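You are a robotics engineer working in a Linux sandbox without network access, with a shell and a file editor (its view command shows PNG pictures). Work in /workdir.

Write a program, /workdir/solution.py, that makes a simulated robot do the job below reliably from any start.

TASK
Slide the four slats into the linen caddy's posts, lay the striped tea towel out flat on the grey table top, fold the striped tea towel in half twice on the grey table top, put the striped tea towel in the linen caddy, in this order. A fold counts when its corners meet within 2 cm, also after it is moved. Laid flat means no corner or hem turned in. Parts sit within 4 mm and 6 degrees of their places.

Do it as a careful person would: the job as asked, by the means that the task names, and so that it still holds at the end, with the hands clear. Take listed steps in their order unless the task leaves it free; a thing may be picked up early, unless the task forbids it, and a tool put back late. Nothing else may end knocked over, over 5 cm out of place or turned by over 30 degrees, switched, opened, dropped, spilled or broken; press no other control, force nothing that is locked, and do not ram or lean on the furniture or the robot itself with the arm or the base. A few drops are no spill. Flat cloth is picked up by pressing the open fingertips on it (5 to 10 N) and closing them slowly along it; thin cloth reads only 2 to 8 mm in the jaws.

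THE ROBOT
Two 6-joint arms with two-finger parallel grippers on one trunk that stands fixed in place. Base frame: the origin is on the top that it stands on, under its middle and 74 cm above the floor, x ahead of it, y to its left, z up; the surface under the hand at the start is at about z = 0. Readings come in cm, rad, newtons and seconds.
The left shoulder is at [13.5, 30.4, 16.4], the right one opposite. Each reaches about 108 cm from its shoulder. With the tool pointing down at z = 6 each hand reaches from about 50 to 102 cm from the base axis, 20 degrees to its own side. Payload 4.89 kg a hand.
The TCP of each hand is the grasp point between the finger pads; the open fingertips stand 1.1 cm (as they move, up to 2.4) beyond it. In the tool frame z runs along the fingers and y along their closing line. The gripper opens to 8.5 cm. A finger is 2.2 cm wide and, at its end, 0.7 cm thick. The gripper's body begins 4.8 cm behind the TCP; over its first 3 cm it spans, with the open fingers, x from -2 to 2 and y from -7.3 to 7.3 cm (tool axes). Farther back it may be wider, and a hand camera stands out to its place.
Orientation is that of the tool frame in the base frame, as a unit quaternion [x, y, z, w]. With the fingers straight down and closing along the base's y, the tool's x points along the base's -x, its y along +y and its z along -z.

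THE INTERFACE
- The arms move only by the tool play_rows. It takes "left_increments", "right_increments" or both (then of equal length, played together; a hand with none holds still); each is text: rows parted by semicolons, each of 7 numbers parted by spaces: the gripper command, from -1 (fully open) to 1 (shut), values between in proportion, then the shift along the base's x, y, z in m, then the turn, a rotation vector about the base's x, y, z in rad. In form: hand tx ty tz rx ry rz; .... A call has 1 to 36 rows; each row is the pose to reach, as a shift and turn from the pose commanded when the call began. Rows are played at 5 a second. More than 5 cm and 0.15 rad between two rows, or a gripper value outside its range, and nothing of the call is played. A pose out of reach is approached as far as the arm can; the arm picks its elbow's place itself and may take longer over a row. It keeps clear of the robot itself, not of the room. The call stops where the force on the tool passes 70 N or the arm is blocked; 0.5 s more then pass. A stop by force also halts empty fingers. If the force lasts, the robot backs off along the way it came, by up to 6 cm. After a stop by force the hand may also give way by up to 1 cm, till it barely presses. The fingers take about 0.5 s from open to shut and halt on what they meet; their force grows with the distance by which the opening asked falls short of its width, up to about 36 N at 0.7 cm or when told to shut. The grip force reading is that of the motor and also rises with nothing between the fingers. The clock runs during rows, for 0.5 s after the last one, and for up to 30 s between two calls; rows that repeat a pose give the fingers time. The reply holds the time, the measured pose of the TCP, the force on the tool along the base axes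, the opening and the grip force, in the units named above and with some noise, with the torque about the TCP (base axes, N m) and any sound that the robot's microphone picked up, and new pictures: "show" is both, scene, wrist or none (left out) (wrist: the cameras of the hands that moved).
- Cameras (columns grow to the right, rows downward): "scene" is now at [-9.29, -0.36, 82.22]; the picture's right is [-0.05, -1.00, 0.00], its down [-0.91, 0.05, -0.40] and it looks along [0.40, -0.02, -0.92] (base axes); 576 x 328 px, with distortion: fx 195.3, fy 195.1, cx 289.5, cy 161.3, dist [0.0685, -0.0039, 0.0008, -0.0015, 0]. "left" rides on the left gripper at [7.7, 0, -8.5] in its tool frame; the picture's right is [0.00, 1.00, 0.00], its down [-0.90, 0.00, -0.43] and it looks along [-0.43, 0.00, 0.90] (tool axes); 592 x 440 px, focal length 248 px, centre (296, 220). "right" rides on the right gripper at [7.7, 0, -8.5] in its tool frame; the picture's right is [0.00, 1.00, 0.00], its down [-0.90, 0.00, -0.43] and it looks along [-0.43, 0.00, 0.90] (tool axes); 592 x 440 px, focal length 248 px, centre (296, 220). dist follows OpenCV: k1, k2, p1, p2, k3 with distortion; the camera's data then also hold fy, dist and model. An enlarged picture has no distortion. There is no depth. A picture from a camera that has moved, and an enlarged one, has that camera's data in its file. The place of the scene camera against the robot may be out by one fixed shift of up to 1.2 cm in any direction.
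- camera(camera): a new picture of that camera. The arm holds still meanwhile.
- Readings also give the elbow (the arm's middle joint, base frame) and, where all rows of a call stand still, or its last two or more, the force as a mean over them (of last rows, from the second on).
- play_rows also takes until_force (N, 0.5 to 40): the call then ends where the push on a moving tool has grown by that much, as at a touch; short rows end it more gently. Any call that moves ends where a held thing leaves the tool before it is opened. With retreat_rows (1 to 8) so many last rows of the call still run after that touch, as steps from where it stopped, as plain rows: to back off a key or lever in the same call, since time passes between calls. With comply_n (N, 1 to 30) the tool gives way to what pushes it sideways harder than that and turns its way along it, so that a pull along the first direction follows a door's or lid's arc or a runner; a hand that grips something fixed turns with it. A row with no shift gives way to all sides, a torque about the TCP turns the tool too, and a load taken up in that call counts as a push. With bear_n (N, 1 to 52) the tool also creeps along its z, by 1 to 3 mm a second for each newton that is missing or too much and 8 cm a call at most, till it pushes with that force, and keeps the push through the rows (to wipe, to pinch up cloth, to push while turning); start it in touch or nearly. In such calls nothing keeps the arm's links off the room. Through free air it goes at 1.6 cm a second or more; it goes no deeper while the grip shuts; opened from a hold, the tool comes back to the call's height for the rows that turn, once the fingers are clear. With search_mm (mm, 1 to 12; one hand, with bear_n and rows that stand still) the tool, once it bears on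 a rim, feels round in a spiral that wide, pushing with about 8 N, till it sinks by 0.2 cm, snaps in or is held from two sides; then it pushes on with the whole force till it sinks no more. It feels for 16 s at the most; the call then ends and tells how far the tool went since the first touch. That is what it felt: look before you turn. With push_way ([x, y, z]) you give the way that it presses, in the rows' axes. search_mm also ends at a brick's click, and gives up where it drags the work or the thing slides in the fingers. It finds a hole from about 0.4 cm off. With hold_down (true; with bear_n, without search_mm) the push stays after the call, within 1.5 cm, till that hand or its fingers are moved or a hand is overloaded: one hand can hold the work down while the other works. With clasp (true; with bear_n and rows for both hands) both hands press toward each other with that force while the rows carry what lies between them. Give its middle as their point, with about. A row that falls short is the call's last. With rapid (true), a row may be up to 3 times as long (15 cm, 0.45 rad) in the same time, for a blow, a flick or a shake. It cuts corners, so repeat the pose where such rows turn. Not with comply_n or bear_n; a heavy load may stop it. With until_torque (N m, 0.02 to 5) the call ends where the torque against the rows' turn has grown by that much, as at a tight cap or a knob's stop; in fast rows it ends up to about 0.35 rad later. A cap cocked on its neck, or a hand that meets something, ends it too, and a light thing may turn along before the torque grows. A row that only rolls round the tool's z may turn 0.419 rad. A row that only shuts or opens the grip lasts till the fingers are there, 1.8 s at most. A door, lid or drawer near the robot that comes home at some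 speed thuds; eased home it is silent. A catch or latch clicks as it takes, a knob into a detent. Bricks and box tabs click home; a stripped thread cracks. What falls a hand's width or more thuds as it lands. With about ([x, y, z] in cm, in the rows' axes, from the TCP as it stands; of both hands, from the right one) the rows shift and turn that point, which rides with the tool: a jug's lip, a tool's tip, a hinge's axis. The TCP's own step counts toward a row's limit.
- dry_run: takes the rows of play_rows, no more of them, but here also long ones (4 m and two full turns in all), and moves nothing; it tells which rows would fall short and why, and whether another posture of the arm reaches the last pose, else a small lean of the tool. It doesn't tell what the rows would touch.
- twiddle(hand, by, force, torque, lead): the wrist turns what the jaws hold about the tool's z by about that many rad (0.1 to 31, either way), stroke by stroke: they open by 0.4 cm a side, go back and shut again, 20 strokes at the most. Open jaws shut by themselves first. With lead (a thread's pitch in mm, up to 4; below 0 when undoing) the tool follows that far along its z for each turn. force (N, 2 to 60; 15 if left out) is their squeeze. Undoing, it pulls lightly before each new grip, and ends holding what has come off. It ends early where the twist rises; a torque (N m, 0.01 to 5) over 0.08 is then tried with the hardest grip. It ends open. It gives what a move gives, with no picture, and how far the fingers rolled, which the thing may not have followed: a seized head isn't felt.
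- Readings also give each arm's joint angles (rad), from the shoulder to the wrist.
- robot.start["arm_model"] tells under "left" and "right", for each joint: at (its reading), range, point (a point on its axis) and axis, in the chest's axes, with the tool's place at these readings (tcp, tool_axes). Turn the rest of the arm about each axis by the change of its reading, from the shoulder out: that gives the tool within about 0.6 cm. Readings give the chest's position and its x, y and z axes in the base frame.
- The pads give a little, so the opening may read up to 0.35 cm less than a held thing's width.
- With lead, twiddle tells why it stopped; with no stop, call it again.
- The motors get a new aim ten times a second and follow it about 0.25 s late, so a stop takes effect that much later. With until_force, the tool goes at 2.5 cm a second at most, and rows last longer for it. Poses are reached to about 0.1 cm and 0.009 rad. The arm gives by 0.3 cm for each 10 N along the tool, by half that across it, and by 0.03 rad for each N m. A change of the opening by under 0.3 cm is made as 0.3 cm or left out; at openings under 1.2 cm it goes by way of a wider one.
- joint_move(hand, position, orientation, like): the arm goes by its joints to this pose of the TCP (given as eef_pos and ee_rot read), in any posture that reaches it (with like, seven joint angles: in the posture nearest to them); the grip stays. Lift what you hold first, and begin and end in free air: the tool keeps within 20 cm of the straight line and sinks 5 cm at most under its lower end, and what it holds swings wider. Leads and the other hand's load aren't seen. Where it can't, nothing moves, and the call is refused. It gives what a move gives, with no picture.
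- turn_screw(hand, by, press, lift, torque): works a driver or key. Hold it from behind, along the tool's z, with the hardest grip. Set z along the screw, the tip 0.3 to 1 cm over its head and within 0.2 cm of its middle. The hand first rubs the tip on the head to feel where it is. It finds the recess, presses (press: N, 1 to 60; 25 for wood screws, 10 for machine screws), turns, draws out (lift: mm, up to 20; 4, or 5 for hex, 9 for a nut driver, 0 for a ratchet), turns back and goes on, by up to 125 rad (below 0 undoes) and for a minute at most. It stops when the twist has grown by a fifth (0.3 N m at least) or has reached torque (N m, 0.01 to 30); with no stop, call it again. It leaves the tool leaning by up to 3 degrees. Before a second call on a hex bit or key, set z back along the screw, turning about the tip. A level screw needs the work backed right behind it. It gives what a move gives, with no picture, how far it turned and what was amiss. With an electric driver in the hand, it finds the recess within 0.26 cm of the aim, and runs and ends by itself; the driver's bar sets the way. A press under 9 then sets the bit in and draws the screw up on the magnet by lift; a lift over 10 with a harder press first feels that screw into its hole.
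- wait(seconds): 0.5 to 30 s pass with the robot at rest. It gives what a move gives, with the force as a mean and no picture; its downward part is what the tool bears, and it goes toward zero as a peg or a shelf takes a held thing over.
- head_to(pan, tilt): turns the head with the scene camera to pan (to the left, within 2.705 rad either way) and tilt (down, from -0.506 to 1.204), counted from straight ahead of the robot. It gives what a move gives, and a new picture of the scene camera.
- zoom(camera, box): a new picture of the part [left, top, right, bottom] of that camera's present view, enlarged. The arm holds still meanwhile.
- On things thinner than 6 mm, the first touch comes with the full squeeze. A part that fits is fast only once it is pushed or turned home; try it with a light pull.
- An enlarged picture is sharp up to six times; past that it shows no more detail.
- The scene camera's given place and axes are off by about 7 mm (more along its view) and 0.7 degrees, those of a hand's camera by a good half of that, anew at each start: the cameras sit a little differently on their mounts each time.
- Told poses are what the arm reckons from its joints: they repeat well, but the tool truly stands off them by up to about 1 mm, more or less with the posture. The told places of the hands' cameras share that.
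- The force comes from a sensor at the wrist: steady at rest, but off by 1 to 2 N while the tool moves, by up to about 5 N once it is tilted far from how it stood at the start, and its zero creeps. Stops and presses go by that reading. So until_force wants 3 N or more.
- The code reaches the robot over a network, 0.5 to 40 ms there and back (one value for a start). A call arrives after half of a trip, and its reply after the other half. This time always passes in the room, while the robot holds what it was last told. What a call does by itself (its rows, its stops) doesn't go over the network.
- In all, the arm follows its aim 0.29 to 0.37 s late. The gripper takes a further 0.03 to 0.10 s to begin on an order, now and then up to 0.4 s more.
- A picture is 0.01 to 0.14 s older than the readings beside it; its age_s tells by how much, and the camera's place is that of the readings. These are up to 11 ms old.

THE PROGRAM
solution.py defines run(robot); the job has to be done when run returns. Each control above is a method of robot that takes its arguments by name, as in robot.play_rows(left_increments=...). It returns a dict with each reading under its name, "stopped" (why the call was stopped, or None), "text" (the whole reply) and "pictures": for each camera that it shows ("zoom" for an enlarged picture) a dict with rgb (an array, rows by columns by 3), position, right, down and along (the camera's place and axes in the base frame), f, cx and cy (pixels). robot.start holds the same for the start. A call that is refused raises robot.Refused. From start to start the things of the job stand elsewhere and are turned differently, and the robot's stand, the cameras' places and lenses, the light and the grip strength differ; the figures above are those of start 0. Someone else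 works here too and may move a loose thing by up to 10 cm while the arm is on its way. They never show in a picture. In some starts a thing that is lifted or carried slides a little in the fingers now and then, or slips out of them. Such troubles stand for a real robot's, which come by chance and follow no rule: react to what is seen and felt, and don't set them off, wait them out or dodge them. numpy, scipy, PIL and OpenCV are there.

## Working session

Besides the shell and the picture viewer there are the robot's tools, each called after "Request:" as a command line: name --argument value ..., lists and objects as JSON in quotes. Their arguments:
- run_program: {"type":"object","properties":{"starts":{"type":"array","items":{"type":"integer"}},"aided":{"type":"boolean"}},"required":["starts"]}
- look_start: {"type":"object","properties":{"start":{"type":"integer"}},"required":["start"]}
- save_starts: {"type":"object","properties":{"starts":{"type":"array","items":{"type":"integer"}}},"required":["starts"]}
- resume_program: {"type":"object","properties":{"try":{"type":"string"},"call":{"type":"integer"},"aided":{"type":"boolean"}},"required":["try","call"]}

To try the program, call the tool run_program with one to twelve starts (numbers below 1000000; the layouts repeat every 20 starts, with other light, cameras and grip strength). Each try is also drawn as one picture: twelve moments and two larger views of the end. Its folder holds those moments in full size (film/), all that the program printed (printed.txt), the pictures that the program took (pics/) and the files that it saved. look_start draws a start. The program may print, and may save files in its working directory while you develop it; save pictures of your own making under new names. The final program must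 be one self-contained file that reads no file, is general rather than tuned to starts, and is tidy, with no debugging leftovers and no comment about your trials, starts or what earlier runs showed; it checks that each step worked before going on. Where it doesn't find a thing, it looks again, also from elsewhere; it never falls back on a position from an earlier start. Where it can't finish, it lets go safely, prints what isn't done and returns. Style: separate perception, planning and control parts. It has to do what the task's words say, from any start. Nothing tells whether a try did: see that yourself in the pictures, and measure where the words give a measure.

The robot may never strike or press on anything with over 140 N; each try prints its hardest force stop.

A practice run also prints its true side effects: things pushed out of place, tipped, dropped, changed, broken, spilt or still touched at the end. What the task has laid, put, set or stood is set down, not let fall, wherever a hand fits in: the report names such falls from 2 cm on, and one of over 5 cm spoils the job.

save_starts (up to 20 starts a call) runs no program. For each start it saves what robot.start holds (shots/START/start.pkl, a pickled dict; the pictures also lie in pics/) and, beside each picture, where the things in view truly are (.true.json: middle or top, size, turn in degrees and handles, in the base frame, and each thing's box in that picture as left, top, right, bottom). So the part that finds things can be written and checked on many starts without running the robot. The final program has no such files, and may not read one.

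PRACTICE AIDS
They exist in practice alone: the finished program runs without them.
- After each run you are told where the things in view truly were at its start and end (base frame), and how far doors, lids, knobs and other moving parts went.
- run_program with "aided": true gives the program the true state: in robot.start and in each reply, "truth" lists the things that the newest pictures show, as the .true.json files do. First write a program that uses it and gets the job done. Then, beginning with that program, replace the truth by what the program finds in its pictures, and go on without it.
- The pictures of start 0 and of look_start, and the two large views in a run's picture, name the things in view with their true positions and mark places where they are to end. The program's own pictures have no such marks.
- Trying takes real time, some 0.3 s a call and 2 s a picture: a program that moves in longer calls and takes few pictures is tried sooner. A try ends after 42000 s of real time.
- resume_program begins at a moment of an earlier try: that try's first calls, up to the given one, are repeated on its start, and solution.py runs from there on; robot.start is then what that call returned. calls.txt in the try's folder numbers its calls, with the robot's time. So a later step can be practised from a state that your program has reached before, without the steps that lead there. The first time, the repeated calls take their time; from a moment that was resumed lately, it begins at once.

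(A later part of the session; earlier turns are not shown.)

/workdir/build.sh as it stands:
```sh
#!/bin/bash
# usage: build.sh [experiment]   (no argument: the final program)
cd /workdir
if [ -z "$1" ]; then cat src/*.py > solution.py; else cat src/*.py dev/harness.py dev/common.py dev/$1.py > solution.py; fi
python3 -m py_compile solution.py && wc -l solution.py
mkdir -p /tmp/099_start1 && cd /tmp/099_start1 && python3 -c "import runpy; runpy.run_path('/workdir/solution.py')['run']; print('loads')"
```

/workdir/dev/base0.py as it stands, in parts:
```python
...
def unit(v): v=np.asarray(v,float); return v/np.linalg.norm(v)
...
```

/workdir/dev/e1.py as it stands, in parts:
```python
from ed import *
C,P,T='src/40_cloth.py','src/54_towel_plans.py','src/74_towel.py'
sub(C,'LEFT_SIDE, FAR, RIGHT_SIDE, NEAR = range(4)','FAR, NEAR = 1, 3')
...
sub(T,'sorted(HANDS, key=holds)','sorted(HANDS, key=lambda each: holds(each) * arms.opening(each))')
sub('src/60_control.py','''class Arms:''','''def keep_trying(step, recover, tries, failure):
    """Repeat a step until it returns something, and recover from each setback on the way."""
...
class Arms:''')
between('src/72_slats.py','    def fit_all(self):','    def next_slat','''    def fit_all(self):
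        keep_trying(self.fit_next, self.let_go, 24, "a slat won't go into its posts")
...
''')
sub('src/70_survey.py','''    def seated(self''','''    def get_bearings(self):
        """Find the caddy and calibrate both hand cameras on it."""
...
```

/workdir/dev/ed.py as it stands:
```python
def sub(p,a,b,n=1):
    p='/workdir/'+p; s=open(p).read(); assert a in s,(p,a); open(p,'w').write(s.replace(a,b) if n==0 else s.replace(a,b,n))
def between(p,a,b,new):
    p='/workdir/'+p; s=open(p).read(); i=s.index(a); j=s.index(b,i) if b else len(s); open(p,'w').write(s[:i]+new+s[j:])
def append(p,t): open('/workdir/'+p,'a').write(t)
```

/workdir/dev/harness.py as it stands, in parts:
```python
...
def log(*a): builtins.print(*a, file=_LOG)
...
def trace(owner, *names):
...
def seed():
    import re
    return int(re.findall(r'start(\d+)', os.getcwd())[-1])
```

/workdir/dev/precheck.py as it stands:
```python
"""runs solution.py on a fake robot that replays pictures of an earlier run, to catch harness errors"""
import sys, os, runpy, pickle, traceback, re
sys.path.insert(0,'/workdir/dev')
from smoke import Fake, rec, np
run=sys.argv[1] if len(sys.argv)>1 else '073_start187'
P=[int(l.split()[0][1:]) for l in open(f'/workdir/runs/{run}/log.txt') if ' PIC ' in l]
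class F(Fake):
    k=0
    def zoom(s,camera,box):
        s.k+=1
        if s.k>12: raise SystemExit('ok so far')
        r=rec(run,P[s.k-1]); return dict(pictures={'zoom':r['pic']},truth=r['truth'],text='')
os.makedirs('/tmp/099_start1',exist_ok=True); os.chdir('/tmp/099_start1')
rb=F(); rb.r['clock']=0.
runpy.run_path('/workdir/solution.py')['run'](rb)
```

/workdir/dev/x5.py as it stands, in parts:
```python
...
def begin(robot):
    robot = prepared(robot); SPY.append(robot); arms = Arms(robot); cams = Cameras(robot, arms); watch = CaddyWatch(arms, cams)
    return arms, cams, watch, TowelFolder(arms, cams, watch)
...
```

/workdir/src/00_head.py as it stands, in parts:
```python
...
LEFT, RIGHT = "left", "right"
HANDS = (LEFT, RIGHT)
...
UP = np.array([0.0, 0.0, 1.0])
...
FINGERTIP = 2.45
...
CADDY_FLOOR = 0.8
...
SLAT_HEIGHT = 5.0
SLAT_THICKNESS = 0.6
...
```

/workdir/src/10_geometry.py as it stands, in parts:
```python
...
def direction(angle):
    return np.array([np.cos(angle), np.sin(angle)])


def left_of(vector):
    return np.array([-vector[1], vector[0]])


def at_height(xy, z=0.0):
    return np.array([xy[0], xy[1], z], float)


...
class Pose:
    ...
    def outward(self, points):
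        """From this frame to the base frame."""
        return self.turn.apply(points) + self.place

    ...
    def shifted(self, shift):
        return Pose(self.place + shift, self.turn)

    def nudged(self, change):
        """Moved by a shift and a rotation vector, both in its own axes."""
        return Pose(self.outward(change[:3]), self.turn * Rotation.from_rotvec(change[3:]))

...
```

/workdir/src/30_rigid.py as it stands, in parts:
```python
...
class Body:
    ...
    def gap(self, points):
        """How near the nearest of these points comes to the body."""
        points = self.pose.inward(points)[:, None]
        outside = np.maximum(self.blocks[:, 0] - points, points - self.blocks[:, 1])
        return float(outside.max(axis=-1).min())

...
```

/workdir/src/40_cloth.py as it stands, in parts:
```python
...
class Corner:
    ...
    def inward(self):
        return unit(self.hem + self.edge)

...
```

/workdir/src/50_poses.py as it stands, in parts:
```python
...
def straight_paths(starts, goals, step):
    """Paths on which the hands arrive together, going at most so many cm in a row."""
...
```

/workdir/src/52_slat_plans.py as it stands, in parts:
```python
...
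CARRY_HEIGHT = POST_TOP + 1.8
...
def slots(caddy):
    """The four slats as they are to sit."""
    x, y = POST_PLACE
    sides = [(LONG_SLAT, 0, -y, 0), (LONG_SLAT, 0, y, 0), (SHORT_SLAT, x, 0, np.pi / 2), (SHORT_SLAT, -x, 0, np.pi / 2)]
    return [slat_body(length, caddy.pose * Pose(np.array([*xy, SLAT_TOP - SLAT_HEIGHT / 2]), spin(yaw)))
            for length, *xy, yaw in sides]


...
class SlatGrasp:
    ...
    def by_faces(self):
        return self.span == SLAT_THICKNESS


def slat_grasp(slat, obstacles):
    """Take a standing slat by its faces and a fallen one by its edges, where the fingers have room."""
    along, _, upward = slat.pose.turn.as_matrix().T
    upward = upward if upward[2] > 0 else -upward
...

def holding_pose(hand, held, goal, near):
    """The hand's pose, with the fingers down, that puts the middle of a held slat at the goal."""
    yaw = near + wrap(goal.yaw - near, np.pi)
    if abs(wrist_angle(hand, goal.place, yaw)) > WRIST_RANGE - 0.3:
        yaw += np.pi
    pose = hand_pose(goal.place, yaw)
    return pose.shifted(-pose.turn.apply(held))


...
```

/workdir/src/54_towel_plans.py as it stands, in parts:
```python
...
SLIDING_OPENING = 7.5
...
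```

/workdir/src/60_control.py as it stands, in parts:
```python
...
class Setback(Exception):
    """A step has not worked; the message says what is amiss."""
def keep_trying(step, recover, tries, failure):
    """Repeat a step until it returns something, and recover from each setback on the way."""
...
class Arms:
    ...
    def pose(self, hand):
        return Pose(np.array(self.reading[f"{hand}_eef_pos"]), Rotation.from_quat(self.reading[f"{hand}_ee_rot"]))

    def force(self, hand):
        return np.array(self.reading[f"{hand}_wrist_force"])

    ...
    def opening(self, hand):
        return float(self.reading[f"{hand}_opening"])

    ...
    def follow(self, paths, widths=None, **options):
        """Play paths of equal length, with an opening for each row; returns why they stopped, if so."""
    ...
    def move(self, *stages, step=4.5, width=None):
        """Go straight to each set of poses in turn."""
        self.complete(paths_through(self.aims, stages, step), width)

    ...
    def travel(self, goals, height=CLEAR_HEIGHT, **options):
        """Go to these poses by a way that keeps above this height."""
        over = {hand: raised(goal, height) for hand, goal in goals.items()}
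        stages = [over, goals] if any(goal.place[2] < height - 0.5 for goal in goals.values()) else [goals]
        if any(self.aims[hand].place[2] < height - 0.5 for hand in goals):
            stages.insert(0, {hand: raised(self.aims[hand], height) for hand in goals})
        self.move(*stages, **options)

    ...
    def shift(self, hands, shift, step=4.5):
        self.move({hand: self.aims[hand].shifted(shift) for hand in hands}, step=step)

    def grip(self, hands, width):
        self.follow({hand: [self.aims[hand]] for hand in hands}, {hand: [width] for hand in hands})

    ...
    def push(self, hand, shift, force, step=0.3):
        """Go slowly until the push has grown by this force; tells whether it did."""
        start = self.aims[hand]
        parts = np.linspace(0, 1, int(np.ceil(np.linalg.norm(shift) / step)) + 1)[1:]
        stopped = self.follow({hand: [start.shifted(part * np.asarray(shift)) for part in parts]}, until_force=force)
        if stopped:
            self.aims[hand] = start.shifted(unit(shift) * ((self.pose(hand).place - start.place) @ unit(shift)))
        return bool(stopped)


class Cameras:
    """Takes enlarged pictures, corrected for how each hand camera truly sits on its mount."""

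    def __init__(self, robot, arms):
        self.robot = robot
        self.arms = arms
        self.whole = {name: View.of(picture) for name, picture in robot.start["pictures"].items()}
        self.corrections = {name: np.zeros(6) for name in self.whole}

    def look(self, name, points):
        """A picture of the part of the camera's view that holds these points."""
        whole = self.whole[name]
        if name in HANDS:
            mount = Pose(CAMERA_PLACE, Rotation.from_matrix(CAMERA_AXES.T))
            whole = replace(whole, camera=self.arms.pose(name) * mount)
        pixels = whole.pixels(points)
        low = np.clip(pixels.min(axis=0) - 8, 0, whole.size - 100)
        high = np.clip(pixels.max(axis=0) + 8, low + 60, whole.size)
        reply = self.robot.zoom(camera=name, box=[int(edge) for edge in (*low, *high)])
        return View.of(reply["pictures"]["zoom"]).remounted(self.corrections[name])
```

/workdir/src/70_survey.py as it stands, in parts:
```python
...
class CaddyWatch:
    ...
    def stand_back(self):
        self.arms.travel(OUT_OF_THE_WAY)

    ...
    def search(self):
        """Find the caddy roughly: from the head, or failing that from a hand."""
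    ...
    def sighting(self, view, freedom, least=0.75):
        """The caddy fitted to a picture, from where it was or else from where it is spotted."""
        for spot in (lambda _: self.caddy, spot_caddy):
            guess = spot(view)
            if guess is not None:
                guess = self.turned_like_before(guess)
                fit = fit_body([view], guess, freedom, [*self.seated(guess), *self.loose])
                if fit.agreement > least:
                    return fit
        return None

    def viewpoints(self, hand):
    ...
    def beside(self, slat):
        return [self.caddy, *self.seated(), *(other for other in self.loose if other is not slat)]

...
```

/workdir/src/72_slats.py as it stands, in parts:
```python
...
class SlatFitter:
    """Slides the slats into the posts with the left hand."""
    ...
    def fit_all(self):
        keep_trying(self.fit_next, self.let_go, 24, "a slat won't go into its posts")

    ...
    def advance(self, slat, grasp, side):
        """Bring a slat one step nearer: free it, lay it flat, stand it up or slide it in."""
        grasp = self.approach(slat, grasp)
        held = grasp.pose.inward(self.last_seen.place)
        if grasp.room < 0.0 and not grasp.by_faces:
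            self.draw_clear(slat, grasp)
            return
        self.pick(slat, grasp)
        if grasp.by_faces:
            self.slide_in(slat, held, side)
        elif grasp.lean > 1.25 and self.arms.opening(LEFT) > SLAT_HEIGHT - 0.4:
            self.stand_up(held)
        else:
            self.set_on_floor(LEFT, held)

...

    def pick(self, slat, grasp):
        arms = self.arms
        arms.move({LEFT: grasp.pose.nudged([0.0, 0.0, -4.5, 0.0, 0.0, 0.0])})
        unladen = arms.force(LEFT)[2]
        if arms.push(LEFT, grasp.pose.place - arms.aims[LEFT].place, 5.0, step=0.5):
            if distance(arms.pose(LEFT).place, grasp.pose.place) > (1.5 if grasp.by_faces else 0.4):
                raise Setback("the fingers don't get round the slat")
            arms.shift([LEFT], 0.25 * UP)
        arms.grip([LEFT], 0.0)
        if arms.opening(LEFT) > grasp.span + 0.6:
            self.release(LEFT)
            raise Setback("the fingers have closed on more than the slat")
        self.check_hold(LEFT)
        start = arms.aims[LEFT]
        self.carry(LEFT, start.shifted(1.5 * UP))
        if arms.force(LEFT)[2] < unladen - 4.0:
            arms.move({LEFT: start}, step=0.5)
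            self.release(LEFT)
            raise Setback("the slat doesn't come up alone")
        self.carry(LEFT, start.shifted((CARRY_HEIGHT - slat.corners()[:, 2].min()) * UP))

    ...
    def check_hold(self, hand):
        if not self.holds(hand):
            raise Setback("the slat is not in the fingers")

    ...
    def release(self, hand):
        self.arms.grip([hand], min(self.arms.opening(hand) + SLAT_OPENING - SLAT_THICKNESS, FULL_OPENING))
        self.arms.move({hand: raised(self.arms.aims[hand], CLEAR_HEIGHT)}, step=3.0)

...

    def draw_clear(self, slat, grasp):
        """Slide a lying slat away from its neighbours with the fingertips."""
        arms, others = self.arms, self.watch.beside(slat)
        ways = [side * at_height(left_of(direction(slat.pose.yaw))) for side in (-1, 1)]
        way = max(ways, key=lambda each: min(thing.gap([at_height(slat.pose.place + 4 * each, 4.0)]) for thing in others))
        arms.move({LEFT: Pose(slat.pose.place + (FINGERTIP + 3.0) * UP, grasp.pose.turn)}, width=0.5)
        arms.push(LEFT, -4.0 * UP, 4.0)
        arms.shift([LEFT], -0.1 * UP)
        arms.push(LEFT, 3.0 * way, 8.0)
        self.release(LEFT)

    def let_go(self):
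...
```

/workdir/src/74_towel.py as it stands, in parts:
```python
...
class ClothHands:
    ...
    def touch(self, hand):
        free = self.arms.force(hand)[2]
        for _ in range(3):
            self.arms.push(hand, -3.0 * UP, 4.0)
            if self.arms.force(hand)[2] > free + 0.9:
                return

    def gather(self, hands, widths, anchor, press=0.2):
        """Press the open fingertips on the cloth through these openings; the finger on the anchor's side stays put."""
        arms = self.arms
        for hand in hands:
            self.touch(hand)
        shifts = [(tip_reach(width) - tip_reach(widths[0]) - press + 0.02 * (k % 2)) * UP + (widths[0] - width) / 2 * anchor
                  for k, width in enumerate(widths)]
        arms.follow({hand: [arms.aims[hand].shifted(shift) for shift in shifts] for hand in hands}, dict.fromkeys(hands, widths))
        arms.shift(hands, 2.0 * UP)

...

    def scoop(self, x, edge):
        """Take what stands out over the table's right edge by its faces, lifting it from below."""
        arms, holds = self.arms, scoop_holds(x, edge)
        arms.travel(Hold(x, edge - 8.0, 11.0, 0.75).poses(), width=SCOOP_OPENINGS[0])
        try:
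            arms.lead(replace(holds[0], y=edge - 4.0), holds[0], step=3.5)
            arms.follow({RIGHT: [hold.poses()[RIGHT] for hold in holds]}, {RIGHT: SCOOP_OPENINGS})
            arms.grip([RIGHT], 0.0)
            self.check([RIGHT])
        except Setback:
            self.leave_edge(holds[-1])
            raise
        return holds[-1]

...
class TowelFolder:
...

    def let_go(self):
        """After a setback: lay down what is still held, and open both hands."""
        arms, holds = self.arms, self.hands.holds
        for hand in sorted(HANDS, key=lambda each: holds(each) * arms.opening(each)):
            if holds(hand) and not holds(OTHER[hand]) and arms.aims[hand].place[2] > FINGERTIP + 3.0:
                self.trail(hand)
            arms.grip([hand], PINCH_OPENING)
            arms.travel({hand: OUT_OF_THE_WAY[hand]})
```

View /workdir/v/a.png

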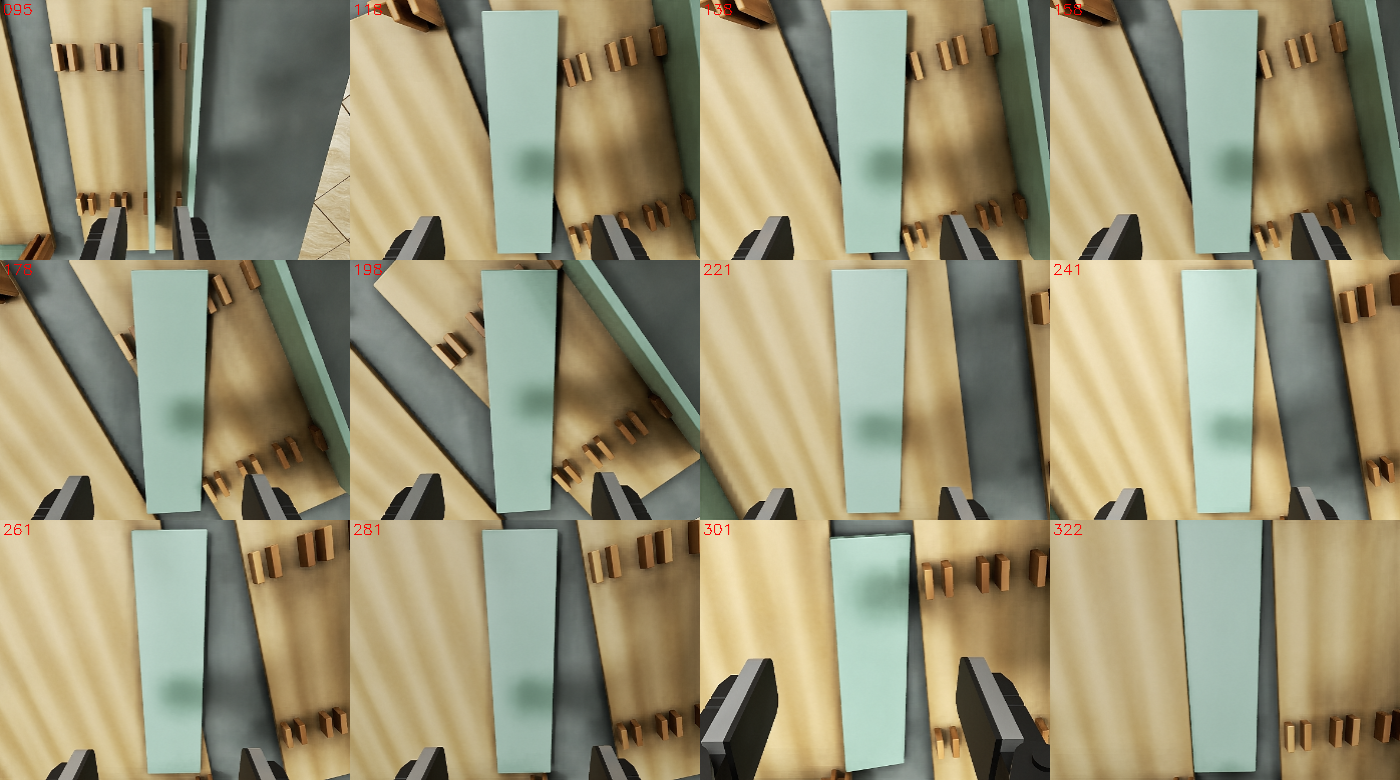

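```bash
cd /workdir/dev && python3 - <<'E'
from ed import *
sub('src/70_survey.py',"""                if fit.agreement > least:
                    return fit
""","""                if fit.agreement > least:
                    self.caddy = guess
                    return fit
""")
sub('src/60_control.py',"""class Cameras:""","""    def drag(self, hand, goal, step):
        \"\"\"Bear down on what the fingertips touch, and draw it along to the goal.\"\"\"
        goal = goal.shifted((self.aims[hand].place[2] - goal.place[2]) * UP)
        stopped = self.follow(straight_paths(self.aims, {hand: goal}, step), bear_n=4.0)
        self.aims[hand] = self.pose(hand)
        if stopped:
            raise Setback(stopped)


class Cameras:""")
sub('src/60_control.py',"        return bool(stopped)\n\n\n    def drag","        return bool(stopped)\n\n    def drag")
between('src/74_towel.py',"        arms = self.arms\n        arms.travel({RIGHT: start.shifted(1.5 * UP)}, width=SLIDING_OPENING)","    def scoop","""        self.arms.travel({RIGHT: start.shifted(1.5 * UP)}, width=SLIDING_OPENING)
        self.touch(RIGHT)
        self.arms.drag(RIGHT, goal, 2.0)

""")
sub('src/52_slat_plans.py',"def holding_pose(",'''def clearing_shift(slat, caddy, obstacles):
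    """Where a fallen slat can be drawn: toward the caddy's middle, toward the robot, or else to one side."""
    across = at_height(left_of(direction(slat.pose.yaw)))
    shifts = [4.0 * unit(at_height(caddy.pose.place - slat.pose.place)), at_height([-8.0, 0.0]), 3.0 * across, -3.0 * across]
    spots = np.array(list(itertools.product(np.linspace(-1, 1, 27), [0.0], np.linspace(-1, 1, 11))))
    face = slat.pose.outward(spots * slat.blocks[0, 1]) + SLAT_THICKNESS / 2 * UP

    def room(shift):
        front = face[(face - slat.pose.place) @ shift > 0.0]
        return min(0.0, *(thing.gap(front + part * shift) for thing in obstacles for part in (0.5, 1.0)))

    return max(shifts, key=room)


def holding_pose(''')
sub('src/72_slats.py',"""        if grasp.room < 0.0 and not grasp.by_faces:
            self.draw_clear(slat, grasp)
            return
        self.pick(slat, grasp)
""","""        if (grasp.room < 0.0 and not grasp.by_faces) or not self.get_round(grasp):
            self.draw_clear(slat, grasp)
            return
        self.pick(slat, grasp)
""")
between('src/72_slats.py',"    def pick(self","        self.check_hold(LEFT)\n        start",'''    def get_round(self, grasp):
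        """Lower the fingers round a slat, round a fallen one as far as they go; tells whether that is far enough."""
        arms = self.arms
        deeper, leeway = (0.0, 1.5) if grasp.by_faces else (0.7, 0.1)
        arms.move({LEFT: grasp.pose.nudged([0.0, 0.0, -4.5, 0.0, 0.0, 0.0])})
        if not arms.push(LEFT, grasp.pose.outward(deeper * UP) - arms.aims[LEFT].place, 5.0, step=0.5):
            return True
        short = -grasp.pose.inward(arms.pose(LEFT).place)[2]
        arms.shift([LEFT], 0.3 * UP)
        if grasp.by_faces and short > leeway:
            raise Setback("the fingers don't get round the slat")
        return short <= leeway

    def pick(self, slat, grasp):
        arms = self.arms
        unladen = arms.force(LEFT)[2]
        if not grasp.by_faces:
            arms.grip([LEFT], grasp.span - 0.8)
            if arms.opening(LEFT) < grasp.span - 0.65 and grasp.lean > 1.25:
                self.release(LEFT)
                raise Setback("the fingers have missed the slat's edges")
        arms.grip([LEFT], 0.0)
        if arms.opening(LEFT) > grasp.span + 0.6:
            self.release(LEFT)
            raise Setback("the fingers have closed on more than the slat")
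''')
between('src/72_slats.py',"    def draw_clear","    def let_go",'''    def draw_clear(self, slat, grasp):
        """Slide a fallen slat away from its neighbours with the fingertips."""
        arms = self.arms
        over = Pose(slat.pose.place + (FINGERTIP + 3.0) * UP, grasp.pose.turn)
        arms.travel({LEFT: over})
        arms.grip([LEFT], 0.5)
        arms.push(LEFT, -4.0 * UP, 4.0)
        arms.drag(LEFT, over.shifted(clearing_shift(slat, self.watch.caddy, self.watch.beside(slat))), 1.0)
        self.release(LEFT)

''')
E
cat > y14.py <<'E'
trace(None, 'clearing_shift', 'slat_grasp', 'spot_caddy', 'find_slats'); trace(SlatFitter, 'get_round')
_print = print
def print(*a): log('SETBACK', *a); _print(*a)
def go(robot):
    arms, cams, watch, f = begin(robot)
    for l in open('/workdir/runs/088_start%d/log.txt' % seed()):
        w = l.split()
        if l.startswith('CORR'): cams.corrections[w[1]] = np.array(w[2:], float)
    fitter = SlatFitter(arms, cams, watch); fitter.last_seen = arms.pose(LEFT)
    fitter.let_go(); watch.search()
    fitter.fit_all(); watch.stand_back()
E
cd .. && ./build.sh y14 && sed -n 36,100p src/72_slats.py
```

```text
2211 solution.py
loads
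        """Bring a slat one step nearer: free it, lay it flat, stand it up or slide it in."""
        grasp = self.approach(slat, grasp)
        held = grasp.pose.inward(self.last_seen.place)
        if (grasp.room < 0.0 and not grasp.by_faces) or not self.get_round(grasp):
            self.draw_clear(slat, grasp)
            return
        self.pick(slat, grasp)
        if grasp.by_faces:
            self.slide_in(slat, held, side)
        elif grasp.lean > 1.25 and self.arms.opening(LEFT) > SLAT_HEIGHT - 0.4:
            self.stand_up(held)
        else:
            self.set_on_floor(LEFT, held)

    def approach(self, slat, grasp):
        """Stop over the slat and make sure that it is still there."""
        others = self.watch.beside(slat)
        self.watch.loose = [other for other in self.watch.loose if other is not slat]
        self.last_seen = slat.pose
        self.arms.travel({LEFT: grasp.pose.shifted(12.0 * UP)}, width=grasp.width)
        fit = fit_body([self.cameras.look(LEFT, slat.corners())], slat, ON_TABLE / 10, others, 6)
        if fit.agreement < 0.35:
            raise Setback("the slat has been moved")
        if grasp.lean > 0.1:
            return grasp
        self.last_seen = fit.body.pose
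        return slat_grasp(fit.body, others)

    def get_round(self, grasp):
        """Lower the fingers round a slat, round a fallen one as far as they go; tells whether that is far enough."""
        arms = self.arms
        deeper, leeway = (0.0, 1.5) if grasp.by_faces else (0.7, 0.1)
        arms.move({LEFT: grasp.pose.nudged([0.0, 0.0, -4.5, 0.0, 0.0, 0.0])})
        if not arms.push(LEFT, grasp.pose.outward(deeper * UP) - arms.aims[LEFT].place, 5.0, step=0.5):
            return True
        short = -grasp.pose.inward(arms.pose(LEFT).place)[2]
        arms.shift([LEFT], 0.3 * UP)
        if grasp.by_faces and short > leeway:
            raise Setback("the fingers don't get round the slat")
        return short <= leeway

    def pick(self, slat, grasp):
        arms = self.arms
        unladen = arms.force(LEFT)[2]
        if not grasp.by_faces:
            arms.grip([LEFT], grasp.span - 0.8)
            if arms.opening(LEFT) < grasp.span - 0.65 and grasp.lean > 1.25:
                self.release(LEFT)
                raise Setback("the fingers have missed the slat's edges")
        arms.grip([LEFT], 0.0)
        if arms.opening(LEFT) > grasp.span + 0.6:
            self.release(LEFT)
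            raise Setback("the fingers have closed on more than the slat")
        self.check_hold(LEFT)
        start = arms.aims[LEFT]
        self.carry(LEFT, start.shifted(1.5 * UP))
        if arms.force(LEFT)[2] < unladen - 4.0:
            arms.move({LEFT: start}, step=0.5)
            self.release(LEFT)
            raise Setback("the slat doesn't come up alone")
        self.carry(LEFT, start.shifted((CARRY_HEIGHT - slat.corners()[:, 2].min()) * UP))

    def holds(self, hand):
        return self.arms.widths[hand] == 0.0 and self.arms.opening(hand) > SLAT_THICKNESS / 2
```

```bash
cd /workdir/dev && python3 - <<'E'
from ed import *
sub('src/72_slats.py',"""        if not grasp.by_faces:
            arms.grip([LEFT], grasp.span - 0.8)
            if arms.opening(LEFT) < grasp.span - 0.65 and grasp.lean > 1.25:
""","""        if grasp.lies_flat:
            arms.grip([LEFT], SLAT_HEIGHT - 0.8)
            if arms.opening(LEFT) < SLAT_HEIGHT - 0.65:
""")
sub('src/72_slats.py',"elif grasp.lean > 1.25 and","elif grasp.lies_flat and")
sub('src/52_slat_plans.py',"""        return self.span == SLAT_THICKNESS
""","""        return self.span == SLAT_THICKNESS

    @property
    def lies_flat(self):
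        return self.lean > 1.25
""")
E
cd .. && ./build.sh y14; sed -n 98,104p runs/088_start216/calls.txt | cut -c1-120
```

```text
2215 solution.py
loads
98 138.0 s play_rows
99 138.8 s play_rows
100 140.1 s play_rows
101 142.4 s play_rows
102 143.4 s play_rows
103 144.7 s play_rows
104 147.1 s play_rows
```

Request:
resume_program --try "088_start216" --call 101 --aided true

```text
start 216: the program ran to its end; ended at 350 s after 143 calls; force stops 0; side effects: none; picture: runs/089_start216/film.png
truly, at the start (base frame, cm): linen caddy middle [45.5, 7.5, 3.2], turned 90.0 degrees; long green slat middle [46.4, 24.2, 3.3], turned 180.0 degrees; short green slat middle [46.4, 27.6, 3.3], turned 180.0 degrees; short green slat middle [46.4, 31.0, 3.3], turned 180.0 degrees; long green slat middle [46.5, 34.4, 3.3], turned 180.0 degrees; striped tea towel middle [44.3, -27.4, 2.1], its own corners [[32.4, -29.8, 0.1], [35.9, -20.3, 0.1], [41.0, -20.1, 0.1], [53.1, -34.0, 0.1]], 21% lying open; grey table top top [27.0, -11.0, 0.0], turned 90.0 degrees; linen caddy top [45.5, 7.5, 0.8], turned 90.0 degrees; slat rack middle [46.4, 29.3, 1.1], turned 90.0 degrees
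truly, at the end (base frame, cm): linen caddy middle [45.4, 7.3, 3.2], turned 90.0 degrees; long green slat middle [45.3, -3.7, 3.3], turned 180.0 degrees; short green slat middle [59.4, 7.3, 3.3], turned 90.0 degrees; short green slat middle [31.4, 7.5, 3.3], turned -90.0 degrees; long green slat middle [45.4, 18.2, 3.3], turned 179.0 degrees; striped tea towel middle [44.3, -27.4, 2.1], its own corners [[32.4, -29.8, 0.1], [35.9, -20.3, 0.1], [41.0, -20.1, 0.1], [53.1, -34.0, 0.1]], 21% lying open; grey table top top [27.0, -11.0, 0.0], turned 90.0 degrees; linen caddy top [45.4, 7.3, 0.8], turned 90.0 degrees; slat rack middle [46.4, 28.8, 1.1], turned 90.0 degrees
Setback: the slat has been moved
```

```bash
cd /workdir && grep -v "view_from\|rest |" runs/089_start216/log.txt | sed 's/(\[\[32.4.*//; s/T\[[^]]*\]//g; s/| r .*//' | cut -c1-190 | head -60
```

```text
#1 t=143.4 go/begin/prepared | l [41.12, 20.21, 12.16] y-39.9 F[-0.2, 0.8, 0.3]  op0.0 
#2 PIC left go/begin/prepared 
#3 PIC right go/begin/prepared 
#4 PIC scene go/begin/prepared 
#5 t=144.6 go/let_go/grip | l [41.12, 20.21, 12.15] y-39.9 F[0.3, 0.8, 0.2]  op2.18 
#6 t=145.9 go/let_go/move/complete | l [41.08, 20.15, 20.12] y-39.9 F[0.3, 0.8, 0.2]  op2.18 
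#7 t=148.7 go/search/overview/travel/move/complete | l [58.01, 30.02, 35.97] y0.0 F[-0.1, 0.1, 0.0]  op2.18 
#8 PIC scene go/search/overview/look 
  > spot_caddy BP([44.5  6.   0. ] y-1.50)[0. 0.] (0.3s)
  > spot_caddy BP([44.5  7.5  0. ] y0.00)[0. 0.] (0.3s)
  > find_slats [BP([43.86 21.18  2.17] y161.43)[-6.5 88.6], BP([42.3  -4.51  2.41] y175.71)[-3.8  3.1], BP([59.37  3.38  3.16] y-90.14)[0.2 1.3], BP([46.44 33.72  3.45] y179.55)[-0.5 -0.4]] 
  > slat_grasp SlatGrasp(P([42.4  -4.44  3.81] y175.71), 2.200, 0.600, 0.055, 0.200) (0.0s)
#21 t=167.8 g/fit_next/advance/approach/travel/move/complete | l [42.42, -4.48, 15.8] y-4.3 F[0.6, 0.8, 0.0]  op2.18 
#22 PIC left t_all/keep_trying/fit_next/advance/approach/look 
SETBACK Setback: the slat has been moved
#23 t=168.7 go/fit_all/keep_trying/let_go/grip | l [42.42, -4.45, 15.8] y-4.3 F[0.4, 0.6, 0.1]  op2.18 
#24 t=170.0 go/fit_all/keep_trying/let_go/move/complete | l [42.9, -4.0, 23.75] y-4.3 F[0.5, 0.6, -0.1]  op2.18 
#28 PIC left keep_trying/fit_next/take_stock/check_slats/look 
  > find_slats [BP([59.02  6.89  3.76] y88.91)[ 1.6 -0.8], BP([45.15 -3.77  3.52] y179.72)[-0.4 -0.4]] (1.1s)
  > slat_grasp SlatGrasp(P([59.    6.92  5.16] y88.91), 2.200, 0.600, 0.014, 0.200) (0.0s)
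#38 t=188.4 g/fit_next/advance/approach/travel/move/complete | l [59.02, 6.95, 17.14] y-91.0 F[-0.3, 0.7, 0.7]  op2.18 
#39 PIC left t_all/keep_trying/fit_next/advance/approach/look 
  > slat_grasp SlatGrasp(P([59.27  6.98  5.16] y89.70), 2.200, 0.600, 0.013, 0.200) (0.0s)
#40 t=189.8 _trying/fit_next/advance/get_round/move/complete | l [59.25, 7.12, 9.68] y-90.3 F[-0.1, 0.5, 0.8]  op2.18 
#41 t=192.4 _all/keep_trying/fit_next/advance/get_round/push | l [59.25, 7.02, 5.14] y-90.3 F[0.1, 0.2, 0.6]  op2.18 
  > get_round True (0.0s)
#42 t=193.5 o/fit_all/keep_trying/fit_next/advance/pick/grip | l [59.27, 6.93, 5.14] y-90.2 F[0.3, 0.2, 0.9]  op0.59 
#43 t=194.3 trying/fit_next/advance/pick/carry/move/complete | l [59.27, 6.95, 6.66] y-90.3 F[-0.1, 0.3, -0.2]  op0.59 
#44 t=195.6 trying/fit_next/advance/pick/carry/move/complete | l [59.28, 6.94, 12.39] y-90.3 F[0.4, 0.6, -0.3]  op0.59 
#45 t=196.4 ng/fit_next/advance/slide_in/carry/move/complete | l [56.25, 7.13, 12.07] y-90.3 F[0.6, 0.1, 0.0]  op0.59 
#46 PIC left t_all/keep_trying/fit_next/advance/slide_in/look 
#47 t=197.4 ng/fit_next/advance/slide_in/carry/move/complete | l [59.34, 7.07, 12.08] y-90.3 F[0.2, 0.7, -0.2]  op0.59 
#48 t=199.0 ying/fit_next/advance/slide_in/find_grooves/push | l [59.29, 7.07, 10.65] y-90.3 F[0.0, 0.3, 0.2]  op0.59 
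#49 t=199.9 next/advance/slide_in/find_grooves/move/complete | l [59.31, 7.09, 10.8] y-90.3 F[0.2, 0.4, 0.3]  op0.59 
#50 t=200.7 advance/slide_in/find_grooves/trim/move/complete | l [59.31, 7.09, 10.8] y-90.3 F[0.1, 0.4, 0.5]  op0.59 
#51 t=201.6 advance/slide_in/find_grooves/trim/move/complete | l [59.33, 7.09, 10.78] y-90.3 F[0.1, 0.5, 0.3]  op0.59 
#52 t=202.4 advance/slide_in/find_grooves/trim/move/complete | l [59.28, 7.11, 10.75] y-89.8 F[0.4, 0.4, -0.1]  op0.59 
#53 t=204.9 ying/fit_next/advance/slide_in/find_grooves/push | l [59.29, 7.1, 9.11] y-89.8 F[0.2, 0.4, 0.3]  op0.59 
#54 t=207.9 t_all/keep_trying/fit_next/advance/slide_in/push | l [59.33, 7.1, 5.46] y-89.8 F[0.4, 0.1, 0.8]  op0.59 STOP stopped in row 12 (left hand): the force on the tool changed by as mu
#55 t=208.9 ep_trying/fit_next/advance/slide_in/release/grip | l [59.21, 7.11, 5.45] y-89.8 F[0.2, 0.6, 0.7]  op2.18 
#56 t=210.4 /fit_next/advance/slide_in/release/move/complete | l [59.27, 7.11, 13.01] y-89.8 F[0.5, 0.4, 0.1]  op2.18 
#57 t=211.2 t_next/advance/slide_in/press_home/move/complete | l [59.26, 7.1, 14.27] y-89.8 F[0.3, 0.6, 0.2]  op0.0 
#58 t=216.5 trying/fit_next/advance/slide_in/press_home/push | l [59.29, 7.13, 8.09] y-89.8 F[0.2, 0.7, 1.5]  op0.0 STOP stopped in row 23 (left hand): the force on the tool changed by as mu
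#59 t=217.7 t_next/advance/slide_in/press_home/move/complete | l [59.25, 7.15, 12.99] y-89.8 F[0.6, 0.9, -0.3]  op0.0 
#63 PIC left keep_trying/fit_next/take_stock/check_slats/look 
  > slat_grasp SlatGrasp(P([44.06 21.12  4.02] y161.43), 6.113, 5.013, 1.546, 0.200) (0.0s)
#64 t=224.9 g/fit_next/advance/approach/travel/move/complete | l [44.02, 21.16, 15.97] y-18.1 F[0.8, 0.3, 0.2]  op6.14 
#65 PIC left t_all/keep_trying/fit_next/advance/approach/look 
#66 t=226.2 _trying/fit_next/advance/get_round/move/complete | l [44.47, 20.98, 8.43] y-18.1 F[0.4, 0.7, 0.2]  op6.14 
#67 t=229.1 _all/keep_trying/fit_next/advance/get_round/push | l [43.99, 21.16, 3.33] y-18.1 F[0.1, 0.4, 0.4]  op6.14 
  > get_round True (0.0s)
#68 t=230.8 o/fit_all/keep_trying/fit_next/advance/pick/grip | l [43.99, 21.15, 3.34] y-18.1 F[0.1, 0.3, 0.8]  op5.0 
#69 t=231.6 o/fit_all/keep_trying/fit_next/advance/pick/grip | l [43.99, 21.15, 3.34] y-18.1 F[0.4, 0.3, 0.4]  op5.0 
#70 t=232.4 trying/fit_next/advance/pick/carry/move/complete | l [43.96, 21.16, 4.82] y-18.1 F[0.0, 0.9, -0.6]  op5.0 
#71 t=233.9 trying/fit_next/advance/pick/carry/move/complete | l [43.91, 21.16, 10.82] y-18.1 F[0.3, 0.7, -1.0]  op5.0 
#72 t=237.2 ng/fit_next/advance/stand_up/carry/move/complete | l [45.18, 8.45, 11.99] y0.2 F[0.9, 0.5, 0.4]  op5.0 
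#73 t=240.4 p_trying/fit_next/advance/stand_up/move/complete 
#74 t=243.8 t_all/keep_trying/fit_next/advance/stand_up/push 
#75 t=244.9 t_all/keep_trying/fit_next/advance/stand_up/grip 
#76 t=246.9 t_all/keep_trying/fit_next/advance/stand_up/grip | l [45.17, 8.37, 11.77] y0.4 F[1.2, 0.7, 0.6]  op6.55 
```

Request:
resume_program --try "088_start216" --call 328 --aided true

```text
start 216: the program ran to its end; ended at 629 s after 146 calls; force stops 0; side effects: none; picture: runs/090_start216/film.png
truly, at the start (base frame, cm): linen caddy middle [45.5, 7.5, 3.2], turned 90.0 degrees; long green slat middle [46.4, 24.2, 3.3], turned 180.0 degrees; short green slat middle [46.4, 27.6, 3.3], turned 180.0 degrees; short green slat middle [46.4, 31.0, 3.3], turned 180.0 degrees; long green slat middle [46.5, 34.4, 3.3], turned 180.0 degrees; striped tea towel middle [44.3, -27.4, 2.1], its own corners [[32.4, -29.8, 0.1], [35.9, -20.3, 0.1], [41.0, -20.1, 0.1], [53.1, -34.0, 0.1]], 21% lying open; grey table top top [27.0, -11.0, 0.0], turned 90.0 degrees; linen caddy top [45.5, 7.5, 0.8], turned 90.0 degrees; slat rack middle [46.4, 29.3, 1.1], turned 90.0 degrees
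truly, at the end (base frame, cm): linen caddy middle [45.0, 6.4, 3.2], turned 90.0 degrees; long green slat middle [45.1, -4.6, 3.3], turned 180.0 degrees; short green slat middle [59.0, 6.5, 3.3], turned 90.0 degrees; short green slat middle [31.0, 6.6, 3.3], turned -90.0 degrees; long green slat middle [45.0, 17.3, 3.3], turned 180.0 degrees; striped tea towel middle [44.3, -27.4, 2.1], its own corners [[32.4, -29.8, 0.1], [35.9, -20.3, 0.1], [41.0, -20.1, 0.1], [53.1, -34.0, 0.1]], 21% lying open; grey table top top [27.0, -11.0, 0.0], turned 90.0 degrees; linen caddy top [45.0, 6.4, 0.8], turned 90.0 degrees; slat rack middle [46.4, 28.7, 1.1], turned 90.0 degrees
Setback: stopped in row 4 (left hand): the held thing left the tool; the commanded pose is now the measured one
Setback: stopped in row 20 (left hand): the held thing left the tool; the commanded pose is now the measured one
```

Request:
resume_program --try "088_start216" --call 286 --aided true

```text
start 216: the program ran to its end; ended at 552 s after 133 calls; force stops 0; side effects: none; picture: runs/091_start216/film.png
truly, at the start (base frame, cm): linen caddy middle [45.5, 7.5, 3.2], turned 90.0 degrees; long green slat middle [46.4, 24.2, 3.3], turned 180.0 degrees; short green slat middle [46.4, 27.6, 3.3], turned 180.0 degrees; short green slat middle [46.4, 31.0, 3.3], turned 180.0 degrees; long green slat middle [46.5, 34.4, 3.3], turned 180.0 degrees; striped tea towel middle [44.3, -27.4, 2.1], its own corners [[32.4, -29.8, 0.1], [35.9, -20.3, 0.1], [41.0, -20.1, 0.1], [53.1, -34.0, 0.1]], 21% lying open; grey table top top [27.0, -11.0, 0.0], turned 90.0 degrees; linen caddy top [45.5, 7.5, 0.8], turned 90.0 degrees; slat rack middle [46.4, 29.3, 1.1], turned 90.0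 degrees
truly, at the end (base frame, cm): linen caddy middle [45.0, 6.5, 3.2], turned 90.0 degrees; long green slat middle [45.2, -4.6, 3.3], turned -180.0 degrees; short green slat middle [59.0, 6.5, 3.3], turned 90.0 degrees; short green slat middle [31.0, 6.4, 3.3], turned -90.0 degrees; long green slat middle [44.8, 17.4, 3.3], turned 180.0 degrees; striped tea towel middle [44.3, -27.4, 2.1], its own corners [[32.4, -29.8, 0.1], [35.9, -20.3, 0.1], [41.0, -20.1, 0.1], [53.1, -34.0, 0.1]], 21% lying open; grey table top top [27.0, -11.0, 0.0], turned 90.0 degrees; linen caddy top [45.0, 6.5, 0.8], turned 90.0 degrees; slat rack middle [46.4, 28.8, 1.1], turned 90.0 degrees
Setback: stopped in row 4 (left hand): the held thing left the tool; the commanded pose is now the measured one
```

```bash
cd /workdir && for r in 090 091; do echo == $r; grep  "find_slats\|slat_grasp\|SETBACK\|get_round \|draw_clear\|clearing\|pick/grip\|STOP stopped in row [0-9]* (left hand): the held" runs/${r}_start216/log.txt | sed 's/(\[\[32.4.*//; s/T\[[^]]*\]//g; s/| r .*//' | cut -c1-180 | head -34; done
```

```text
== 090
  > find_slats [BP([34.87  6.68  1.27] y-93.86)[ 0.5 96.8], BP([58.93  6.27  3.24] y-89.98)[0.2 0.1], BP([44.72 -4.71  3.45] y179.91)[-0.3  0.5], BP([46.35 33.72  3.51] y179.55)[-0
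  > slat_grasp SlatGrasp(P([34.87  6.66  2.88] y86.14), 6.136, 5.036, 1.452, 0.200) (0.0s)
  > get_round True (0.0s)
#26 t=449.2 o/fit_all/keep_trying/fit_next/advance/pick/grip | l [34.83, 6.7, 2.92] y-93.5 F[0.1, 0.8, -0.2]  op5.03 
#27 t=450.0 o/fit_all/keep_trying/fit_next/advance/pick/grip | l [34.83, 6.7, 2.92] y-93.5 F[0.1, 0.8, -0.3]  op5.03 
#29 t=452.1 trying/fit_next/advance/pick/carry/move/complete | l [34.85, 6.67, 10.2] y-93.6 F[-0.7, 0.8, -0.3]  op0.0 STOP stopped in row 4 (left hand): the held thing left the too
SETBACK Setback: stopped in row 4 (left hand): the held thing left the tool; the commanded pose is now the measured one
  > find_slats [BP([34.73  6.87  1.05] y-93.11)[ 0.2 91.8]] (0.4s)
  > slat_grasp SlatGrasp(P([34.73  6.87  2.89] y86.89), 6.116, 5.016, 1.539, 0.200) (0.0s)
  > get_round True (0.0s)
#50 t=480.0 o/fit_all/keep_trying/fit_next/advance/pick/grip | l [34.73, 6.93, 2.93] y-93.2 F[-0.6, 0.4, 1.0]  op5.0 
#51 t=480.8 o/fit_all/keep_trying/fit_next/advance/pick/grip | l [34.73, 6.93, 2.93] y-93.2 F[-0.4, 0.9, 1.2]  op5.0 
#54 t=487.8 ng/fit_next/advance/stand_up/carry/move/complete | l [43.95, 7.53, 11.88] y-8.2 F[0.8, 0.0, -0.1]  op0.0 STOP stopped in row 20 (left hand): the held thing left the too
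SETBACK Setback: stopped in row 20 (left hand): the held thing left the tool; the commanded pose is now the measured one
  > find_slats [BP([41.71  2.66  1.29] y165.51)[ -0.5 -91.4]] (0.4s)
  > slat_grasp SlatGrasp(P([41.73  2.66  3.15] y165.51), 6.113, 5.013, 1.546, 0.200) (0.0s)
  > get_round True (0.0s)
#74 t=512.6 o/fit_all/keep_trying/fit_next/advance/pick/grip | l [41.78, 2.6, 2.83] y-14.4 F[-2.3, -1.6, 9.3]  op5.0 
#75 t=513.4 o/fit_all/keep_trying/fit_next/advance/pick/grip | l [41.79, 2.6, 2.81] y-14.4 F[-2.1, -0.1, 9.8]  op5.0 
  > find_slats [BP([44.63  5.96  3.59] y-148.55)[-0.4  0.6]] (0.4s)
  > slat_grasp SlatGrasp(P([44.63  5.98  4.99] y-148.55), 2.200, 0.600, 0.011, 0.200) (0.0s)
  > slat_grasp SlatGrasp(P([44.56  5.91  4.99] y-148.66), 2.200, 0.600, 0.011, 0.200) (0.0s)
  > get_round True (0.0s)
#105 t=564.8 o/fit_all/keep_trying/fit_next/advance/pick/grip | l [44.52, 5.85, 4.98] y31.4 F[-0.1, 0.3, 0.1]  op0.59 
  > slat_grasp SlatGrasp(P([46.37 33.71  4.91] y179.55), 2.200, 0.600, 0.008, 0.200) (0.0s)
  > slat_grasp SlatGrasp(P([46.37 33.73  4.91] y179.37), 2.200, 0.600, 0.008, 0.200) (0.0s)
  > get_round True (0.0s)
#128 t=602.5 o/fit_all/keep_trying/fit_next/advance/pick/grip | l [46.35, 33.71, 4.85] y-0.6 F[-0.1, 0.7, 2.0]  op0.59 
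== 091
  > find_slats [BP([34.89  6.7   1.28] y-93.80)[ 0.3 96.7], BP([58.93  6.34  3.34] y-89.98)[0.2 0.4], BP([44.95 -4.7   3.47] y179.92)[-0.3  0.1]] (1.1s)
  > find_slats [] (0.1s)
  > find_slats [BP([46.46 33.74  3.43] y179.37)[-0.3 -1.2]] (0.3s)
  > slat_grasp SlatGrasp(P([34.88  6.7   2.9 ] y86.20), 6.136, 5.036, 1.454, 0.200) (0.0s)
  > get_round True (0.0s)
#37 t=409.6 o/fit_all/keep_trying/fit_next/advance/pick/grip | l [34.93, 6.72, 2.89] y-93.6 F[-0.1, 0.8, -0.1]  op5.0 
#38 t=410.4 o/fit_all/keep_trying/fit_next/advance/pick/grip | l [34.93, 6.72, 2.89] y-93.6 F[0.0, 0.8, 0.0]  op5.0 
#40 t=412.5 trying/fit_next/advance/pick/carry/move/complete | l [34.89, 6.66, 10.36] y-93.7 F[0.0, 0.7, -0.2]  op0.0 STOP stopped in row 4 (left hand): the held thing left the too
SETBACK Setback: stopped in row 4 (left hand): the held thing left the tool; the commanded pose is now the measured one
  > find_slats [BP([34.85  6.87  1.01] y-94.19)[  0.1 -89.7]] (0.3s)
  > slat_grasp SlatGrasp(P([34.85  6.86  2.92] y85.81), 6.103, 5.003, 1.565, 0.200) (0.0s)
  > get_round True (0.0s)
#61 t=440.4 o/fit_all/keep_trying/fit_next/advance/pick/grip | l [34.86, 6.9, 2.92] y-94.5 F[0.0, 1.0, -0.5]  op5.0 
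#62 t=441.2 o/fit_all/keep_trying/fit_next/advance/pick/grip | l [34.86, 6.9, 2.92] y-94.5 F[0.2, 0.6, -0.5]  op5.0 
  > find_slats [BP([44.59  6.02  3.49] y-148.66)[-0.6 -0. ]] (0.3s)
  > slat_grasp SlatGrasp(P([44.61  6.03  4.89] y-148.66), 2.200, 0.600, 0.001, 0.200) (0.0s)
  > slat_grasp SlatGrasp(P([44.78  6.08  4.88] y-148.78), 2.200, 0.600, 0.001, 0.200) (0.0s)
  > get_round True (0.0s)
#92 t=494.4 o/fit_all/keep_trying/fit_next/advance/pick/grip | l [44.73, 6.06, 4.89] y31.3 F[-0.4, 1.0, 1.3]  op0.59 
  > slat_grasp SlatGrasp(P([46.47 33.71  4.83] y179.37), 2.200, 0.600, 0.022, 0.200) (0.0s)
  > slat_grasp SlatGrasp(P([46.6  33.67  4.83] y179.50), 2.200, 0.600, 0.022, 0.200) (0.0s)
  > get_round True (0.0s)
#115 t=526.6 o/fit_all/keep_trying/fit_next/advance/pick/grip | l [46.6, 33.72, 4.9] y-0.5 F[-0.1, 0.1, 1.2]  op0.59 
```

```bash
cd /workdir && cat > dev/y15.py <<'E'
trace(None, 'clearing_shift', 'slat_grasp', 'spot_caddy', 'find_slats'); trace(SlatFitter, 'get_round')
_print = print
def print(*a): log('SETBACK', *a)
rng = np.random.default_rng(seed())
DROPS = set(rng.choice(4, 2, replace=False).tolist())
_slide = SlatFitter.slide_in
def slide_in(self, slat, held, side):
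    k = len(self.watch.filled)
    if k in DROPS:
        DROPS.remove(k); arms, watch = self.arms, self.watch
        home = holding_pose(LEFT, held, slots(watch.caddy)[side].pose, arms.aims[LEFT].yaw + np.pi)
        inward = unit(at_height(watch.caddy.pose.place - slots(watch.caddy)[side].pose.place))
        path = straight_paths(arms.aims, {LEFT: home.shifted(3.0 * inward + (CARRY_HEIGHT - CADDY_FLOOR) * UP)}, 3.0)[LEFT]
        n = max(int(rng.uniform(0.0, 1.0) ** 1.3 * len(path)), 1)
        path = path[:n] + [path[min(n, len(path) - 1)]]
        log('DROP', k, n)
        arms.follow({LEFT: path}, {LEFT: [0.0] * (n - 1) + [2.2] * 2})
        self.last_seen = arms.pose(LEFT)
        raise Setback('dropped')
    _slide(self, slat, held, side)
SlatFitter.slide_in = slide_in
def go(robot):
    arms, cams, watch, f = begin(robot)
    keep_trying(watch.get_bearings, watch.stand_back, 3, "the caddy can't be located")
    for h in HANDS: log('CORR', h, *cams.corrections[h])
    fitter = SlatFitter(arms, cams, watch)
    try: fitter.fit_all()
    except Setback as e: _print('FAILED', e)
    watch.stand_back()
E
./build.sh y15 && python3 dev/precheck.py 2>&1 | tail -1
```

```text
2233 solution.py
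loads
ok so far
```

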